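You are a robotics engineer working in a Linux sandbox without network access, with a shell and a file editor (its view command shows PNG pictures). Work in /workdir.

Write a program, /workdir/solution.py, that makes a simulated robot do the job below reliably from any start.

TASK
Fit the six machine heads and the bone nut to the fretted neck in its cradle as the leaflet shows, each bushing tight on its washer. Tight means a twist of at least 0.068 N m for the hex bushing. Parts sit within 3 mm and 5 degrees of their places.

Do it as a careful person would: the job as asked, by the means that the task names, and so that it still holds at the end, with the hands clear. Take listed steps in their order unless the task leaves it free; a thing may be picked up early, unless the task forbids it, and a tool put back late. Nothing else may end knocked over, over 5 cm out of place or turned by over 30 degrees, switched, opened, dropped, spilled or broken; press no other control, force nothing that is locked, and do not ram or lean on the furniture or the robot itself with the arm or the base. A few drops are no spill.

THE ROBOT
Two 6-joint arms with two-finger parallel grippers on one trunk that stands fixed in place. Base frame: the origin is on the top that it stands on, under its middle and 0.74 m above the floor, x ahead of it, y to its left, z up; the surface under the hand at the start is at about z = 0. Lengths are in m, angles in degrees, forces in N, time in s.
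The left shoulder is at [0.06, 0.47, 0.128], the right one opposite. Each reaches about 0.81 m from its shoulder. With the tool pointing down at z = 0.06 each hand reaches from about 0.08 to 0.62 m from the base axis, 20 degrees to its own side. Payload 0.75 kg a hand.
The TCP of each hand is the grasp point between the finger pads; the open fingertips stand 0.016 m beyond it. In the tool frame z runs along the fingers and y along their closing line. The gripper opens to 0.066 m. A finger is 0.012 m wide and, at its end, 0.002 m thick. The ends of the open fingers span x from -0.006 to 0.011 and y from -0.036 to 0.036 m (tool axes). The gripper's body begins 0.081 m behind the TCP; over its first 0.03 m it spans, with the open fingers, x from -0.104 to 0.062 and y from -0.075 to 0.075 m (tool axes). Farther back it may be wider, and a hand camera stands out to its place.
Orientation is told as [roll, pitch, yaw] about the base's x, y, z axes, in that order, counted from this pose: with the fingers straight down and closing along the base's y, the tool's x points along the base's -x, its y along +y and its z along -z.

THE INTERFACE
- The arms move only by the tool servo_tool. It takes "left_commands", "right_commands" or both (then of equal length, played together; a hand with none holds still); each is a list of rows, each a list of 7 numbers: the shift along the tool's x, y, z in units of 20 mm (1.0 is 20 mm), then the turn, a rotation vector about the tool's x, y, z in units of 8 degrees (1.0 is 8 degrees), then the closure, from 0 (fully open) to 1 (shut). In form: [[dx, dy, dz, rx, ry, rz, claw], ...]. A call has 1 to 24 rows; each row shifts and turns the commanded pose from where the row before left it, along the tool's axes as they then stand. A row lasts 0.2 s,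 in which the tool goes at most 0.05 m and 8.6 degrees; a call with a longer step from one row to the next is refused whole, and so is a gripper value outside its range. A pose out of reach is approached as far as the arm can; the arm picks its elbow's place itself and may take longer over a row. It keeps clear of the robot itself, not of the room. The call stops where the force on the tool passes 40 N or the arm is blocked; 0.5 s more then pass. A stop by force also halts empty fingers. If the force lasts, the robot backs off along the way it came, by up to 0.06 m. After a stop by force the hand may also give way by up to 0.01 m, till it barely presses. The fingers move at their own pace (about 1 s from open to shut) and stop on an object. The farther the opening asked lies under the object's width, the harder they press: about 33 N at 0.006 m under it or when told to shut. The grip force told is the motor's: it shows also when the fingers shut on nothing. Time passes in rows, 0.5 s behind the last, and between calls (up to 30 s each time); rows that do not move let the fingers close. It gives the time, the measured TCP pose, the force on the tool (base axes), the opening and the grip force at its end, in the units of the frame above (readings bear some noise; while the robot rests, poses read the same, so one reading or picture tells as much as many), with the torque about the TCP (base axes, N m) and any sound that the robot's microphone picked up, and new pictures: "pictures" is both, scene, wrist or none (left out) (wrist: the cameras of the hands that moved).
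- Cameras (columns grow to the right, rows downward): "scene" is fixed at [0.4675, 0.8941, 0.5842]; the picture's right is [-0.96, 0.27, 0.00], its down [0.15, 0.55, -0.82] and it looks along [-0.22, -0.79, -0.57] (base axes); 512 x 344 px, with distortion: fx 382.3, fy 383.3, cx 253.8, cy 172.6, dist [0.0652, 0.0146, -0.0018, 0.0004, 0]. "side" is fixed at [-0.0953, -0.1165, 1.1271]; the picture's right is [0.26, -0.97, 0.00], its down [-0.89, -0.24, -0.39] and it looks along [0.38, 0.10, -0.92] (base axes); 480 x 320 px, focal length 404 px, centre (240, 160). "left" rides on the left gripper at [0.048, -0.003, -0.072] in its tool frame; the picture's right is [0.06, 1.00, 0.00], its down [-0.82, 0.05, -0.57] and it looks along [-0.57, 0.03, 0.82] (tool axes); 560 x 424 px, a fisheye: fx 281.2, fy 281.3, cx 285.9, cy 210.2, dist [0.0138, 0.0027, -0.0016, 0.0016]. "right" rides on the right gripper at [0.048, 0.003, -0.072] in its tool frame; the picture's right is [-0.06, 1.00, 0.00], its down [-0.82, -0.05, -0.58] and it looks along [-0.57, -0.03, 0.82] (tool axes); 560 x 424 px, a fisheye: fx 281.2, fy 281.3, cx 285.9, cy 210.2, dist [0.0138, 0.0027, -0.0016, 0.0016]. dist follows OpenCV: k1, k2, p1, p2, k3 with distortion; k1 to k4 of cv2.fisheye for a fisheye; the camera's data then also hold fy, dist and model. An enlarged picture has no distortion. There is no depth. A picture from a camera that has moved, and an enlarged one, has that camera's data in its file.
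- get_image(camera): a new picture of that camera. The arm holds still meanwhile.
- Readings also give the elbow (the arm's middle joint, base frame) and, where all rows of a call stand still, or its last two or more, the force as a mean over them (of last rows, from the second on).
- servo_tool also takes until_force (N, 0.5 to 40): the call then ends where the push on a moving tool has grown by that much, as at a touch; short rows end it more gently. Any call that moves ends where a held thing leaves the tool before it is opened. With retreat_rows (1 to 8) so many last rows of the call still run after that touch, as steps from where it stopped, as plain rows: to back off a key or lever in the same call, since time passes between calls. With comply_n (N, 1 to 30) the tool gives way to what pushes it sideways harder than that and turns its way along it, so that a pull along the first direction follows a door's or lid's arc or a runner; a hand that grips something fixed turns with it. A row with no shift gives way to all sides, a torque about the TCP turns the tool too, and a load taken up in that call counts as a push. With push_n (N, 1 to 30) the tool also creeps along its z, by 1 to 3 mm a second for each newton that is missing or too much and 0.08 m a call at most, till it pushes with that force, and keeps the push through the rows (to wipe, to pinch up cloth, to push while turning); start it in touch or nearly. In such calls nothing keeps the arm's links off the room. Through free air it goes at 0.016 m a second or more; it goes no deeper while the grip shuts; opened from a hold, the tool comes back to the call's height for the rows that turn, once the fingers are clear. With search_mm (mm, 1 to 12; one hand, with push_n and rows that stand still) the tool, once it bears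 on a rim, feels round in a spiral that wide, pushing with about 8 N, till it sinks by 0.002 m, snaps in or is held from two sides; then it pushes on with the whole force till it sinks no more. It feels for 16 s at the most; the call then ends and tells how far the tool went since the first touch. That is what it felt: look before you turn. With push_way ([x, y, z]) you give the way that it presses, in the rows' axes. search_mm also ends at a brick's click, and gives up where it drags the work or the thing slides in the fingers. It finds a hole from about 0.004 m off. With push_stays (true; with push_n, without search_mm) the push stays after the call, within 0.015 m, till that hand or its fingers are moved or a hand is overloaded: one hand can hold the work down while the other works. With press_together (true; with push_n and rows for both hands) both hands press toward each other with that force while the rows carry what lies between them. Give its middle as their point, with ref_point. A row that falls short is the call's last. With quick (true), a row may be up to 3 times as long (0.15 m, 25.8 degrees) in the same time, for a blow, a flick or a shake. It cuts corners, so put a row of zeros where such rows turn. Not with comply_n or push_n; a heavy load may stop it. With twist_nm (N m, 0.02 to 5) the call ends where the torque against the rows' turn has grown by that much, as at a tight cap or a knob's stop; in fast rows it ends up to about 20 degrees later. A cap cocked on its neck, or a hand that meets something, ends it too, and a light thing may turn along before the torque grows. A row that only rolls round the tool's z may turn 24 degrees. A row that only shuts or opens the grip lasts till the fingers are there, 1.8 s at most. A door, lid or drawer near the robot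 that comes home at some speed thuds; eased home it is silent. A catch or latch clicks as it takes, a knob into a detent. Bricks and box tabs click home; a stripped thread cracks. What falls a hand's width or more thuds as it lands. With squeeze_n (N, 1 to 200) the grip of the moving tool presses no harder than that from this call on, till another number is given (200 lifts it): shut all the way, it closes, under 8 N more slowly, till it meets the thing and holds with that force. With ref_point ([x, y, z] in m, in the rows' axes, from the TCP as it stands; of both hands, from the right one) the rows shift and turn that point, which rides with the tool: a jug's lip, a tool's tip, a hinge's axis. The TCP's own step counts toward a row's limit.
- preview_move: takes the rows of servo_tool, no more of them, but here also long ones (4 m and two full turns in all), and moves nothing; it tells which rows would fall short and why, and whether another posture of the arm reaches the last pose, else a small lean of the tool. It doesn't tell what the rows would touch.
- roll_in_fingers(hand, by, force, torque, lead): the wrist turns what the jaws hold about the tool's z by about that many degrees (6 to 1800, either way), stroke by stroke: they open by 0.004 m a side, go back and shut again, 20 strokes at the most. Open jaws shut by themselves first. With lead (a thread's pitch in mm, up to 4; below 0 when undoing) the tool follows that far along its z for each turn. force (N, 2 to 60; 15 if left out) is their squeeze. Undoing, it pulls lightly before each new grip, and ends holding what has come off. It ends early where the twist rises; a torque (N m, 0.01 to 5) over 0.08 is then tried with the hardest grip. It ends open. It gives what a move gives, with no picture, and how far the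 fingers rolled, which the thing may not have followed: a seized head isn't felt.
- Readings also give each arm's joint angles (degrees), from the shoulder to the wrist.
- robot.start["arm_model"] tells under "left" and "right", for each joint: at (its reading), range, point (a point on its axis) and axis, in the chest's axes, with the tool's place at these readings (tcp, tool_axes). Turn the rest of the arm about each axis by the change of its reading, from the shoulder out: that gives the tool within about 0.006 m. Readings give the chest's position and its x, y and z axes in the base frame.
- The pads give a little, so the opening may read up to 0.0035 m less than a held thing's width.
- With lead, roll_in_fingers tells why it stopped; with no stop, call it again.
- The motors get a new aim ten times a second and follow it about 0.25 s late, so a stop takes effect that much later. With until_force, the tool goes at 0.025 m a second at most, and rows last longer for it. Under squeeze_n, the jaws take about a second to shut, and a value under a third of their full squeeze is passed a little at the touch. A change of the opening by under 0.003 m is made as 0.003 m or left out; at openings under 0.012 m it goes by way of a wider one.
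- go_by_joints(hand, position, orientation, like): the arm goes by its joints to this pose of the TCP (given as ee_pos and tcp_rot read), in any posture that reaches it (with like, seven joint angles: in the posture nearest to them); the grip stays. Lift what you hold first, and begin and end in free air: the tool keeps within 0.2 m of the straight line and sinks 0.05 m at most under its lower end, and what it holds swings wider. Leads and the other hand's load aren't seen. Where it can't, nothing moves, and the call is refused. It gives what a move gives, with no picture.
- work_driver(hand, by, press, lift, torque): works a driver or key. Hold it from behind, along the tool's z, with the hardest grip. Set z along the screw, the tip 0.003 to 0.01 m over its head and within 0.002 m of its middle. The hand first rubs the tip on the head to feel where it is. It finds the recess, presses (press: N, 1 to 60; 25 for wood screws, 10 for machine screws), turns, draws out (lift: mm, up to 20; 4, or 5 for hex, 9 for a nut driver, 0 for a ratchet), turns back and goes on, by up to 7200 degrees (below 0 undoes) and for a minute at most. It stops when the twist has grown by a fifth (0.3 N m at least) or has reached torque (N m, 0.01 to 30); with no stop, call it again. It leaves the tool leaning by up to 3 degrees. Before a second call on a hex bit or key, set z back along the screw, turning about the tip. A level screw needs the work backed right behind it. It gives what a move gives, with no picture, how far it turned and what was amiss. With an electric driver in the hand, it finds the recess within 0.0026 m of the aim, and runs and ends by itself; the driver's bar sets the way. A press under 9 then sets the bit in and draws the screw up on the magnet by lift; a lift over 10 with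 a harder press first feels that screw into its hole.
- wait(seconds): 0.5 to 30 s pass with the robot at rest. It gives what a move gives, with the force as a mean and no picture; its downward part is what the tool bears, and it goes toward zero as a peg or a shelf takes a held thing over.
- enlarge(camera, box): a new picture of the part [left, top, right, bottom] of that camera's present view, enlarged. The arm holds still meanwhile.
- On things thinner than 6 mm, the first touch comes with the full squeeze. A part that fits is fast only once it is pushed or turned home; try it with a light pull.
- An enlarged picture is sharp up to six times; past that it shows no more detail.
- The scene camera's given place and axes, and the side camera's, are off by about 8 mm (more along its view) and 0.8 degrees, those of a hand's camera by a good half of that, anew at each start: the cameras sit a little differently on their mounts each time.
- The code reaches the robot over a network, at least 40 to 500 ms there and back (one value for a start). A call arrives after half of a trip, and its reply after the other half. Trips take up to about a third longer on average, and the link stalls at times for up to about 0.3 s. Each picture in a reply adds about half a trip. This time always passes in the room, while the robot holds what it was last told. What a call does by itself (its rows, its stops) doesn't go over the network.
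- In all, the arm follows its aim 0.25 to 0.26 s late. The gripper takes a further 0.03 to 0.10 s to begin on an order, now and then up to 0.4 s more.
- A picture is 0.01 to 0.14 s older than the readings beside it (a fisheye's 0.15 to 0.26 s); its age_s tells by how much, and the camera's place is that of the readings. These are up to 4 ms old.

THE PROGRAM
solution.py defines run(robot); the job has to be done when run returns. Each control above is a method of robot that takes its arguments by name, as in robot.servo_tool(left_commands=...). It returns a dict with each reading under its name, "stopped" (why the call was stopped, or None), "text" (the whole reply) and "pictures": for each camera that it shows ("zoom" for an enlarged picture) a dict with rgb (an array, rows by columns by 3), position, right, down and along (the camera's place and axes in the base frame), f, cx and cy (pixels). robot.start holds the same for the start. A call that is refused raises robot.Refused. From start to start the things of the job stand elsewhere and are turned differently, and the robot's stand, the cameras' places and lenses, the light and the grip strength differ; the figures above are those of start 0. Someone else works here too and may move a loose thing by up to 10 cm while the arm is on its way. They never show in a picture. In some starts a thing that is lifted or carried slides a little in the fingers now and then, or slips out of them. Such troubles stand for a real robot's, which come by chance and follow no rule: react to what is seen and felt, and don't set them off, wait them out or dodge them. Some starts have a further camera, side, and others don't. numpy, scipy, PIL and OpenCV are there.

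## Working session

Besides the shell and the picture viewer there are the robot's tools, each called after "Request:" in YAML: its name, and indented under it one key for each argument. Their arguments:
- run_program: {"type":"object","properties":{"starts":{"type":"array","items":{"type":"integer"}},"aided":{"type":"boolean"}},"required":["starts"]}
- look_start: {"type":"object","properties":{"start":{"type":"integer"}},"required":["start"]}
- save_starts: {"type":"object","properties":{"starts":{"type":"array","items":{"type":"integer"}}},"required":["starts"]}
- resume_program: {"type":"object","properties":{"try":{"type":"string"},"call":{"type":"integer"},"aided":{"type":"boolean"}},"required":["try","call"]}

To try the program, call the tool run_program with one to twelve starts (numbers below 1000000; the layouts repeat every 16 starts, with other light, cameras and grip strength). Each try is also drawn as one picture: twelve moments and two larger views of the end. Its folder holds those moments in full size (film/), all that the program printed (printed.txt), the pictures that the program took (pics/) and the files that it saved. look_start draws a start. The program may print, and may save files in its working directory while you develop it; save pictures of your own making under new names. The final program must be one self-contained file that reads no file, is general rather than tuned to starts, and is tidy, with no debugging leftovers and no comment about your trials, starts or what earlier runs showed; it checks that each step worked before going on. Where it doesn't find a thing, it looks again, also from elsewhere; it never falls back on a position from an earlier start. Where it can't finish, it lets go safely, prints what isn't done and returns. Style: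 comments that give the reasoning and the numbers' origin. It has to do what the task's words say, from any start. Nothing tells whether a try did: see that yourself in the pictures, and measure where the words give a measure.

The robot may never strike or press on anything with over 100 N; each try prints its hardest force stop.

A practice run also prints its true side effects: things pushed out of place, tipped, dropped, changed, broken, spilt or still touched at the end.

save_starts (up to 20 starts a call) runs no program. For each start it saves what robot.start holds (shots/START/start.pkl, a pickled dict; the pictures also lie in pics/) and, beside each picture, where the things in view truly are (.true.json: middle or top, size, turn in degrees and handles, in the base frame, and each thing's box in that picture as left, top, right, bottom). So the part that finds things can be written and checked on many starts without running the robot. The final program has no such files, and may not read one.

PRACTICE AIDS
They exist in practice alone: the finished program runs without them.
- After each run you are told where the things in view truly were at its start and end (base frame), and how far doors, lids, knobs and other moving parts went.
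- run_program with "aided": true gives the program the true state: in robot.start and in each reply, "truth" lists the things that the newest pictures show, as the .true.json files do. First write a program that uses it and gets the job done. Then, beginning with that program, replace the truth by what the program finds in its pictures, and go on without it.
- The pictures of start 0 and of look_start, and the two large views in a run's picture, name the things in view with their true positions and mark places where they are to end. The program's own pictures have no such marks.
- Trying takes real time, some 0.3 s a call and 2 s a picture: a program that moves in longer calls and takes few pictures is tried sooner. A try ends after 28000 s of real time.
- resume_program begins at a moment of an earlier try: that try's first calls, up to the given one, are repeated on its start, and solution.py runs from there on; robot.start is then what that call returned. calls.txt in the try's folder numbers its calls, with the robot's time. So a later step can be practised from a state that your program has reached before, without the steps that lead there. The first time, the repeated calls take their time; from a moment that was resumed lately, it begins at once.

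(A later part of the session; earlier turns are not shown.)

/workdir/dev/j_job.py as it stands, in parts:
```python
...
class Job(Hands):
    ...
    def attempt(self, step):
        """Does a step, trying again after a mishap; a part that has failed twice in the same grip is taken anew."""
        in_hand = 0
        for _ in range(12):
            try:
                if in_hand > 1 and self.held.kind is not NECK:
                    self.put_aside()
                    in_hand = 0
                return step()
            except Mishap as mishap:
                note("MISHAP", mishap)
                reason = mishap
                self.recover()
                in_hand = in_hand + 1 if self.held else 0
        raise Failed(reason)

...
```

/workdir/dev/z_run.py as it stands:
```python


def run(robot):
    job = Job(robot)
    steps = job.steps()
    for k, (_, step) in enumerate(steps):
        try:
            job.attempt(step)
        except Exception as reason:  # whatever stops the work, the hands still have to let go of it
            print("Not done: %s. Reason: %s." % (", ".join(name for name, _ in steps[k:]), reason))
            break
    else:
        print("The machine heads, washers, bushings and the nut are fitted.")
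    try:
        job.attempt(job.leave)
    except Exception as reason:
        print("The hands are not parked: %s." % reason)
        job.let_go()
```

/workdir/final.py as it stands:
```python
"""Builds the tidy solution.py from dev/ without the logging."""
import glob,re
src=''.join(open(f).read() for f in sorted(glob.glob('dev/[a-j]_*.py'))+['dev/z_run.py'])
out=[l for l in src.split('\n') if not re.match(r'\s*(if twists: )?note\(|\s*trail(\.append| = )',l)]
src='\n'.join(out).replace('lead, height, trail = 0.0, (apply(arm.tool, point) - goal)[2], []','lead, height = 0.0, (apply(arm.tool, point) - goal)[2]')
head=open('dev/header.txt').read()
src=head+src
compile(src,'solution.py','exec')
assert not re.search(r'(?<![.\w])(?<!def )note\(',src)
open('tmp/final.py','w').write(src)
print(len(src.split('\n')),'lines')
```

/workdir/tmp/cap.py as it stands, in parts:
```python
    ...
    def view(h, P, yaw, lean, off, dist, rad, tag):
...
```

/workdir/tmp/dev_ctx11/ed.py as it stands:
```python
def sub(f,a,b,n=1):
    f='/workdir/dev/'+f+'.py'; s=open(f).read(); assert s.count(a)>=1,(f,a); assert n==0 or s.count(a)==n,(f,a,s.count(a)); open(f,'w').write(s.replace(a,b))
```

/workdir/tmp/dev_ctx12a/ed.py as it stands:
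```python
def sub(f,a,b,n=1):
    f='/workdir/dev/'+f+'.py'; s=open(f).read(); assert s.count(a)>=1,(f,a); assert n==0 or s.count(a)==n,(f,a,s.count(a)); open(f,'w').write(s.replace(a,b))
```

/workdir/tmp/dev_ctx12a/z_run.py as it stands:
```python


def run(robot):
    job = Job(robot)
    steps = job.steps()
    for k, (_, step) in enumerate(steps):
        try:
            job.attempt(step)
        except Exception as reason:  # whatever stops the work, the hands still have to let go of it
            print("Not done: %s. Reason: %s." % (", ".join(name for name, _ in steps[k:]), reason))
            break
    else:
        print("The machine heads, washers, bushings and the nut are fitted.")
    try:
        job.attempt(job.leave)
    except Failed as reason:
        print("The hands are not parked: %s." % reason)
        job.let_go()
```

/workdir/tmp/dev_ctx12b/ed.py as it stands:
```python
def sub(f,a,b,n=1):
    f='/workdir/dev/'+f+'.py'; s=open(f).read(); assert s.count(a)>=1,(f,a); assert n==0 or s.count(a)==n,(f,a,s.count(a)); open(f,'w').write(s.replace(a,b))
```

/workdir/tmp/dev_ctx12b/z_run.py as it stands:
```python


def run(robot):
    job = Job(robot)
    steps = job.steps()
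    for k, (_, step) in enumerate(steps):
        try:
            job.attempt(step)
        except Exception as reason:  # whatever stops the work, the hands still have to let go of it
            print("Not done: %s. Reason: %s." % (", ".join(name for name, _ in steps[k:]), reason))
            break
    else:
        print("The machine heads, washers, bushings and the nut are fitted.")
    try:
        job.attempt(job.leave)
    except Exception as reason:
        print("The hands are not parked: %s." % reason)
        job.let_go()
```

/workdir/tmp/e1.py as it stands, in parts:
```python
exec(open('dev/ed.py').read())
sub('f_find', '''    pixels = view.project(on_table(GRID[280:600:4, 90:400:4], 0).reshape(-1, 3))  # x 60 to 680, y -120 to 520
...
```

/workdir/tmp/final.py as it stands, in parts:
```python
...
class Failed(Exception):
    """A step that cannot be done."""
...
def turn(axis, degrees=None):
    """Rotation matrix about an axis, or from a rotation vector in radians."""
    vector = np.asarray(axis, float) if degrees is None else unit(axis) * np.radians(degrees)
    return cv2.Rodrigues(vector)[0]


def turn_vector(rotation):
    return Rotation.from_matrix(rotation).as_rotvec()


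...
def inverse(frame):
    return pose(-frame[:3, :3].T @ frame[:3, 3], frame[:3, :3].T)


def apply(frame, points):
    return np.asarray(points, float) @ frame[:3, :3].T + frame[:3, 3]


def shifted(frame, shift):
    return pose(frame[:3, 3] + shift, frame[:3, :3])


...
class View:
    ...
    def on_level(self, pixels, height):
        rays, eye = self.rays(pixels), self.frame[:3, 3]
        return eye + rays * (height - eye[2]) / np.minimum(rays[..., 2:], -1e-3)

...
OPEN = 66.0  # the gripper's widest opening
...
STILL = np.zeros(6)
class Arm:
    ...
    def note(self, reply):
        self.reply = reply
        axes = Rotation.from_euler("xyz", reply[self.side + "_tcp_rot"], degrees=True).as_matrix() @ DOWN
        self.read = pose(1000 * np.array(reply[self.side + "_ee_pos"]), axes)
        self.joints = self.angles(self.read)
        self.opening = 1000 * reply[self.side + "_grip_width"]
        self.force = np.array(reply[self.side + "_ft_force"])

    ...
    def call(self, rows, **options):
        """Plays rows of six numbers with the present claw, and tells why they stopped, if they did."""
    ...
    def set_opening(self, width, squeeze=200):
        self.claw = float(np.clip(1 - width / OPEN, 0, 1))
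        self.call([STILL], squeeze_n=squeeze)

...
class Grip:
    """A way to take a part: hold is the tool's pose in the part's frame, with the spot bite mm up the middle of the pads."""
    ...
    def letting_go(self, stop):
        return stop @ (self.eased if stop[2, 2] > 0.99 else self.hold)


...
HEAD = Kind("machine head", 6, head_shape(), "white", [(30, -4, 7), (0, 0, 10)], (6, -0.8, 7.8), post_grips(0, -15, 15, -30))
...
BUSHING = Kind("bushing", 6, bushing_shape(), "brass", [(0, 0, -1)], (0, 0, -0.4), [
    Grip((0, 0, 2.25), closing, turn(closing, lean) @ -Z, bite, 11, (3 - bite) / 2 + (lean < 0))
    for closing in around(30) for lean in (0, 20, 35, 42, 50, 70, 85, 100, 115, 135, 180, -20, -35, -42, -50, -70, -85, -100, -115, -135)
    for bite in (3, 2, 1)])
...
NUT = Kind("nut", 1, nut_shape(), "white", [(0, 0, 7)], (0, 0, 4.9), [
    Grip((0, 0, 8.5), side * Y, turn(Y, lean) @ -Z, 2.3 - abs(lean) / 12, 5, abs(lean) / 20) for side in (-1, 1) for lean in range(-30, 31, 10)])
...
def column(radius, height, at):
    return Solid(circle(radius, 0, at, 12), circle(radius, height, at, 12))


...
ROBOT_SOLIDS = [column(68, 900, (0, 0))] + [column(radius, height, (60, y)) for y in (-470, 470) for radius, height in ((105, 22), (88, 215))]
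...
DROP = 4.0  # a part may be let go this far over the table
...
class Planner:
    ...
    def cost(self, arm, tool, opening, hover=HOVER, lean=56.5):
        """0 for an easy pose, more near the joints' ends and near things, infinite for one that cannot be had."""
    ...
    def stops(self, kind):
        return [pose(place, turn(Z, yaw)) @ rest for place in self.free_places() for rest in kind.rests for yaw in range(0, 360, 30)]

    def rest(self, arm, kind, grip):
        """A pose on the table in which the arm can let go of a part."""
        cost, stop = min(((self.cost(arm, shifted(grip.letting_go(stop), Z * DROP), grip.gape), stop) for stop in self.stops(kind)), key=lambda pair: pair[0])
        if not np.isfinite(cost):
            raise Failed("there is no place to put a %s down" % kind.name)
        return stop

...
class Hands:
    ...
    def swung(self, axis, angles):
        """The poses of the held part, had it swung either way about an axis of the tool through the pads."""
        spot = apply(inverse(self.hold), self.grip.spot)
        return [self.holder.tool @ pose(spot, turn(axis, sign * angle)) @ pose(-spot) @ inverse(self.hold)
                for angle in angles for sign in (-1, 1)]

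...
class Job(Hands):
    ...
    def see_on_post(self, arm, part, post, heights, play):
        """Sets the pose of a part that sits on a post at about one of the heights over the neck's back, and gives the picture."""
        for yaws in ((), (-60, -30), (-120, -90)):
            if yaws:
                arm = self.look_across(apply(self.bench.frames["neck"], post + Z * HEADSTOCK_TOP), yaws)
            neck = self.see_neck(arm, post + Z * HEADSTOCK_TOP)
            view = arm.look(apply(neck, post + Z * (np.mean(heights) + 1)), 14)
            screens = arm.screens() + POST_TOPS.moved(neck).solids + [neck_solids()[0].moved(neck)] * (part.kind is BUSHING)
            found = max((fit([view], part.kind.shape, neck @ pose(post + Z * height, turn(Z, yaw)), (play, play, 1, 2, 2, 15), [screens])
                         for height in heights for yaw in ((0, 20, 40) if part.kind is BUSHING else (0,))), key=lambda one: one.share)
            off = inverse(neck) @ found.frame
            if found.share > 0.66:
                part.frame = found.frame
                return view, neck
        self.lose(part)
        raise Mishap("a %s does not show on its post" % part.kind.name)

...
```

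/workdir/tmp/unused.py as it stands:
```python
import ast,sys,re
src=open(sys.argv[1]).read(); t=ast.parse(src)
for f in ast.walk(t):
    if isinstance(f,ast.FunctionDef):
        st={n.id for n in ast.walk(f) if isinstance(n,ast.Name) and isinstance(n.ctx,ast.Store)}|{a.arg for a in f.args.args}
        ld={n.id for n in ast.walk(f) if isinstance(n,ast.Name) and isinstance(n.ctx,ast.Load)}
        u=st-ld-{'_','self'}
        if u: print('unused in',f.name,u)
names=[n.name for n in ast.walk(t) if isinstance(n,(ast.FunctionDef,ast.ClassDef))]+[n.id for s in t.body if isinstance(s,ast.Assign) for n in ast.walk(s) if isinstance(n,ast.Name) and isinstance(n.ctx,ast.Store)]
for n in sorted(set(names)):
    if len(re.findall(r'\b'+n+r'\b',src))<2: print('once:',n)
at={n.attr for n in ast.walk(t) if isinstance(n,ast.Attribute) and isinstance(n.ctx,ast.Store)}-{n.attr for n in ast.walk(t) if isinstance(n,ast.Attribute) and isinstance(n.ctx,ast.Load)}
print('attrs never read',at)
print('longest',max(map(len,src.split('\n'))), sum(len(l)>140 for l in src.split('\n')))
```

```bash
cd /workdir && awk 'length>140{print FILENAME": "FNR": "$0}' tmp/final.py; grep -n "squeeze" tmp/final.py; grep -n "\.force" dev/[a-j]_*.py | grep -v "note(" 
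```

```text
tmp/final.py: 1026:         yield Grip(apply(inverse(rest), point), closing @ rest[:3, :3], turn(closing, lean) @ -Z @ rest[:3, :3], 3, width, cost + abs(lean) / 60)
tmp/final.py: 1060:     Grip((0, 0, 8.5), side * Y, turn(Y, lean) @ -Z, 2.3 - abs(lean) / 12, 5, abs(lean) / 20) for side in (-1, 1) for lean in range(-30, 31, 10)])
tmp/final.py: 1087:                 tries.append((score * len(trace.points) ** 0.3, shifted(frame, view.on_level(pixel + shift, level) - view.on_level(pixel, level))))
tmp/final.py: 1141: ROBOT_SOLIDS = [column(68, 900, (0, 0))] + [column(radius, height, (60, y)) for y in (-470, 470) for radius, height in ((105, 22), (88, 215))]
tmp/final.py: 1283:         cost, stop = min(((self.cost(arm, shifted(grip.letting_go(stop), Z * DROP), grip.gape), stop) for stop in self.stops(kind)), key=lambda pair: pair[0])
tmp/final.py: 1326:             out, back = (arm.drawn_in(shifted(end, 50 * (unit(end[:3, 3]) + unit(middle - end[:3, 3])) * [1, 1, 0])) for end in (first, last))
tmp/final.py: 1438:         self.look_from([arm.viewpoint(middle, 240, heading(middle - arm.shoulder) + yaw, lean, 45) for yaw in (0, 40, -40) for lean in (-15, 0, -30)])
tmp/final.py: 1761:         frames["neck"] = self.held.frame = self.see_large(self.left, "neck", HEADSTOCK_MIDDLE, 95, (6, 6, 10, 2, 2, 2), others=self.swung(Y, (3, 6, 10)))
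648:    def set_opening(self, width, squeeze=200):
650:        self.call([STILL], squeeze_n=squeeze)
dev/c_arm.py:40:        self.force = np.array(reply[self.side + "_ft_force"])
```

```bash
cd /workdir && cat > tmp/e2.py <<'EOF'
exec(open('dev/ed.py').read())
sub('f_find', '''        yield Grip(apply(inverse(rest), point), closing @ rest[:3, :3], turn(closing, lean) @ -Z @ rest[:3, :3], 3, width, cost + abs(lean) / 60)
''', '''        approach = turn(closing, lean) @ -Z
        yield Grip(apply(inverse(rest), point), closing @ rest[:3, :3], approach @ rest[:3, :3], 3, width, cost + abs(lean) / 60)
''')
sub('f_find', '''abs(lean) / 20) for side in (-1, 1) for lean in range(-30, 31, 10)])''', '''abs(lean) / 20)
    for side in (-1, 1) for lean in range(-30, 31, 10)])''')
sub('f_find', '''                tries.append((score * len(trace.points) ** 0.3, shifted(frame, view.on_level(pixel + shift, level) - view.on_level(pixel, level))))
''', '''                frame = shifted(frame, view.on_level(pixel + shift, level) - view.on_level(pixel, level))
                tries.append((score * len(trace.points) ** 0.3, frame))
''')
sub('g_bench', '''ROBOT_SOLIDS = [column(68, 900, (0, 0))] + [column(radius, height, (60, y)) for y in (-470, 470) for radius, height in ((105, 22), (88, 215))]
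''', '''ROBOT_SOLIDS = [column(68, 900, (0, 0))]
ROBOT_SOLIDS += [column(radius, height, (60, y)) for y in (-470, 470) for radius, height in ((105, 22), (88, 215))]
''')
sub('h_plan', '''        cost, stop = min(((self.cost(arm, shifted(grip.letting_go(stop), Z * DROP), grip.gape), stop) for stop in self.stops(kind)), key=lambda pair: pair[0])
        if not np.isfinite(cost):
            raise Failed("there is no place to put a %s down" % kind.name)
        return stop
''', '''        stops = self.stops(kind)
        costs = [self.cost(arm, shifted(grip.letting_go(stop), Z * DROP), grip.gape) for stop in stops]
        if not np.isfinite(min(costs)):
            raise Failed("there is no place to put a %s down" % kind.name)
        return stops[np.argmin(costs)]
''')
sub('h_plan', '''* [1, 1, 0])) for end in (first, last))''', '''* [1, 1, 0]))
                         for end in (first, last))''')
sub('i_hands', '''+ yaw, lean, 45) for yaw in (0, 40, -40)''', '''+ yaw, lean, 45)
                        for yaw in (0, 40, -40)''')
sub('j_job', '''(6, 6, 10, 2, 2, 2), others=self.swung(Y, (3, 6, 10)))''', '''(6, 6, 10, 2, 2, 2),
                                                          others=self.swung(Y, (3, 6, 10)))''')
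sub('j_job', '''            off = inverse(neck) @ found.frame
            note("ON POST", part.kind.name, found.share, off[:3, 3] - post, np.degrees(turn_vector(off[:3, :3])), view''', '''            note("ON POST", part.kind.name, found.share, (inverse(neck) @ found.frame)[:3, 3] - post, view''')
sub('j_job', '''                note("MISHAP", mishap)
''', '''                note("MISHAP", mishap)
                print("Setback: %s." % mishap)
''')
sub('c_arm', '''    def set_opening(self, width, squeeze=200):
        self.claw = float(np.clip(1 - width / OPEN, 0, 1))
        self.call([STILL], squeeze_n=squeeze)
''', '''    def set_opening(self, width):
        self.claw = float(np.clip(1 - width / OPEN, 0, 1))
        self.call([STILL], squeeze_n=200)  # which stands for no limit
''')
EOF
python3 tmp/e2.py && python3 - <<'EOF'
s=open('final.py').read()
s=s.replace(r"\s*trail(\.append| = )'", r"\s*trail(\.append| = )|\s*self\.force = '")
open('final.py','w').write(s)
EOF
python3 final.py && python3 tmp/unused.py tmp/final.py && python3 tmp/undefined.py tmp/final.py; grep -n "set_opening(.*,.*)" tmp/final.py; grep -n "\.force\b" tmp/final.py; python3 -c "
import time;t=time.time()
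exec(open('tmp/final.py').read());print(len(HEAD.grips),len(BUSHING.grips),len(NUT.grips),time.time()-t)"; grep -n "#" tmp/final.py | grep -v -- "-----" | sed 's/^\([0-9]*\):.*#/\1 #/' | cut -c1-170
```

```text
2033 lines
unused in see_nest {'spot'}
once: __add__
once: run
attrs never read set()
longest 140 0
unused local steps in oblong
unused local here in rates
unused local stage in fit
unused local outline in finger_solids
unused local xs in outline
unused local ys in outline
unused local side in fretboard_shape
unused local d in fretboard_shape
unused local x in nut_shape
unused local d in nut_shape
unused local own in unpack
unused local nest in misses
unused local offsets in misses
unused local eyes in misses
unused local frame in find_large
unused local colour in find_parts
unused local tried in move
unused local unfit in move
unused local relief in free_looks
unused local side in lookouts
unused local swing in lookouts
unused local arm in find_washers
unused local middle in find_washers
unused local spot in swung
unused local planner in fitness
unused local sound in fitness
unused local lean in turn_over
unused local points in turn_over
unused {'righting_grips', 'run', 'STEEL'}
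unused members set()
unknown members {'SHAPES', 'SOLIDS'}
647:    def set_opening(self, width):
438 1210 170 0.7608506679534912
18 # Lengths are in mm and poses are 4 x 4 matrices throughout; only the calls to the robot use metres.
20 # the tool's axes at roll = pitch = yaw = 0
295 # the least step in log colour that counts as an edge; the grain makes about 0.01
305 # pixels a mm
315 # an edge seen end on tells nothing
375 # by chance up to 0.6 of them do; this ranks poses that show more edges or fewer
411 # Neighbouring points err together, so each counts as if it were 1.4 widths unsure.
436 # the gripper's widest opening
437 # the elbow stands 60 mm ahead of the upper arm's 300 mm line
438 # The joints' ranges with some degrees to spare. The wrist only bends down, and keeps off its straight, singular pose.
439 # So does the elbow, whose friction would read as over 40 N there; folded past 152 degrees, it takes the hand into the arm's foot.
442 # friction holds the shoulder back by up to 4 mm more than its slack; beyond this, something is in the way
456 # true joint angles less the read ones
457 # the other arm, which creeps by some mm while this one works
460 # the camera in the tool's frame
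461 # where the command is believed to stand
462 # the way that each joint went last
569 # Rows are relative, so errors in the belief would add up; but a joint that ran trails by just its slack.
571 # and no joint by much more
636 # else the shoulder creeps on upward, and the push slides sideways
649 # which stands for no limit
673 # the fingertips stand this far beyond the TCP
674 # and their middle this far along the tool's x
677 # about the middle of the nest and of the holes
700 # The rail, the camera, the gripper's motor and the wrist, each with 5 mm to spare.
712 # the fingers bulge toward the camera
768 # the middle of the nut slot's floor; the slot is 5.67 mm wide
803 # where the washers rest on the strip
804 # the bare row beside them, which has no shoulders
805 # over its shoulder
826 # From a guess at the wrong distance only one finger fits, which makes a share of up to 0.84.
833 # for another background
854 # The offsets come to about 3 degrees; the fingers gave the camera's place to 0.3 mm and 0.3 degrees.
872 # Hues are brightness, warmth and greenness in log colours, counted from the bare table; these are as the cameras show them.
877 # The large things as seen from above: outlines and their hues, painted in this order.
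892 # x 60 to 680, y -120 to 520 toward the camera's side
898 # the commonest tone is the table's
916 # unseen is not the same as bare
944 # a resting part shows its colour about this far over what it rests on
957 # fills a thin ring
982 # the hold for standing the part up, of which it may do the last bit by itself
999 # like faces count once
1008 # it is only fitted in the grips given here; more are added to move it
1012 # It is only put down in a firm rest, but may be found in any; the centre of mass is only estimated.
1045 # these reach farther, but hide the housing from the camera
1046 # it can also balance on a chamfer of its housing and the edge of its button
1048 # A bushing is taken by its hex, as deep as the table lets the fingertips go.
1053 # Where it lies too far out for that, it is first brought closer in a grip from end to end or askew.
1056 # One that stands on its hex is laid down by its thread.
1058 # The nut is taken by its faces, above the 4 mm that sink into the slot; one that has fallen over is turned up by its ends.
1064 # A washer is taken by its rim; a touch tips it off its peg, so the fingers come wide open.
1065 # Off its peg there is no room under it, so the fingertips stop over it and feel their way down.
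1070 # One that lies upside down on a peg is taken aslant to be turned over; at 49 degrees the gripper's motor nears the table.
1073 # how far the guess of a resting part's pose may be off
1100 # the arms and grips with which it went badly where it lies
1101 # whether it was passed over for want of a grip
1124 # The neck is taken by its sides, where it balances.
1142 # The robot's camera mast, and the two arms' feet with their turrets, of which it keeps 25 mm clear.
1204 # The leaflet's print blurs its corner and has lines like its left edge, so the outermost good fit is taken.
1231 # A plain shape, or a few edges of any shape, also fit other things.
1233 # a part that has fallen may lie in the others' way, so it goes first
1239 # the hand stops this far over its goal to look
1240 # a part may be let go this far over the table
1241 # the cost of putting a part down to take it anew; a pose at the end of a joint's range costs 2
1255 # the hand may lean by 21 degrees toward a finger
1303 # for a part in each arm and grip
1304 # a part that has fallen over may need that many stops
1329 # Beside the mast the hand has to step out toward the open table before it can turn.
1334 # a row's pause keeps the lagging arm from cutting the corner
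1335 # an end may lie just within the margin of something tall
1342 # Where the left hand stands to see the table, as x, y, yaw and lean; the later ones look behind what hid something.
1343 # The right hand's places mirror them.
1347 # The looks at the nest that tell an arm's errors: distance, yaw from the way that the arm points, lean, angle off the fingers.
1357 # the part in a hand, that hand's arm, and where the part lay
1358 # how it was taken, and the tool's pose in its frame
1359 # where a part was last lost from sight, and whether it was sought since
1360 # of the lookouts
1408 # each round sees things a little differently, past the fingers
1439 # without its washers it looks much the same both ways round
1442 # Seen that far ahead of the fingers, no peg hides behind them.
1453 # Till the arm's errors are known its pictures disagree, so each is searched by itself.
1462 # A look that is out of reach is swung about the nest, toward the shoulder.
1537 # as where the robot keeps the hand off itself, which it will do again
1539 # the fingertips come down on what it lies on, and shut along that
1543 # the closing fingers centre it
1550 # so that another grip is preferred if this ends in a mishap
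1553 # only its string slots tell which way up it is
1611 # it may come free when the others are gone; if it does not, it may have been seen wrongly
1631 # the headstock lies on the 11 mm housings
1632 # over the neck's back, as are the following heights
1636 # the end of a post, which shows above a bushing
1638 # how far the guess of a large thing's pose may be off
1639 # near the wrist's axis, yet so far onto the pads that they span a flat of the hex
1700 # a washer's thin edges are easily lost among the posts
1706 # the arm's errors change with its posture, so after a large turn it has to look again
1713 # the hand also sinks where the rim tips the part over in the fingers
1740 # From above, a head's height reads up to 3 mm too great; on the rim it would be 5 mm more.
1759 # else it covers the nest
1926 # the pitch is 1 mm, and a stroke 300 degrees
1937 # the fingers have slid off the hex, or ridden up its corners
1957 # With the hex turned some ways, the height reads up to 1.1 mm too great; then it has to come tight twice running.
1972 # the slot leaves it 0.3 mm of play
2023 # whatever stops the work, the hands still have to let go of it
```

```bash
cd /workdir && cp tmp/final.py solution.py && cp tmp/final.py tmp/final_v1.py && cp -r dev tmp/dev_ctx13 && head -20 solution.py && tail -40 solution.py
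```

```text
"""Fits six machine heads, their washers and bushings, and the bone nut to a guitar neck in its cradle.

The order is the leaflet's: heads into the nest, neck over their posts, washers, bushings, nut.
Things are found with the hand cameras, by colour first and then by fitting their edges. The arms' readings are some mm and
degrees off, so each arm is calibrated on the nest, and each pick and each placing is aimed by a picture from close by.
Each step ends with a look at its result, and is tried again after a slip, a miss or a part that has been moved.
"""
import copy
import functools
import itertools

import cv2
import numpy as np
from scipy.optimize import least_squares
from scipy.spatial import ConvexHull
from scipy.spatial.transform import Rotation

# Lengths are in mm and poses are 4 x 4 matrices throughout; only the calls to the robot use metres.
X, Y, Z = np.eye(3)
DOWN = np.diag([-1.0, 1.0, -1.0])  # the tool's axes at roll = pitch = yaw = 0
                return step()
            except Mishap as mishap:
                print("Setback: %s." % mishap)
                reason = mishap
                self.recover()
                in_hand = in_hand + 1 if self.held else 0
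        raise Failed(reason)

    def leave(self):
        """Puts down what is held, and takes the hands clear of the work."""
        if self.held:
            self.put_aside()
        for arm in self.arms:
            self.travel(arm, PARKED[arm.side], OPEN, alone=False)

    def let_go(self):
        """Where a held part cannot be taken to a bare place, it is lowered till it meets what lies under it."""
        if self.held:
            arm, height = self.holder, apply(self.held.frame, self.held.kind.hull)[:, 2].min()
            arm.follow([shifted(arm.tool, -Z * height)], step=10, until_force=10)
            arm.set_opening(self.grip.gape)
            arm.follow([shifted(arm.tool, Z * HOVER)])


def run(robot):
    job = Job(robot)
    steps = job.steps()
    for k, (_, step) in enumerate(steps):
        try:
            job.attempt(step)
        except Exception as reason:  # whatever stops the work, the hands still have to let go of it
            print("Not done: %s. Reason: %s." % (", ".join(name for name, _ in steps[k:]), reason))
            break
    else:
        print("The machine heads, washers, bushings and the nut are fitted.")
    try:
        job.attempt(job.leave)
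    except Exception as reason:
        print("The hands are not parked: %s." % reason)
        job.let_go()
```

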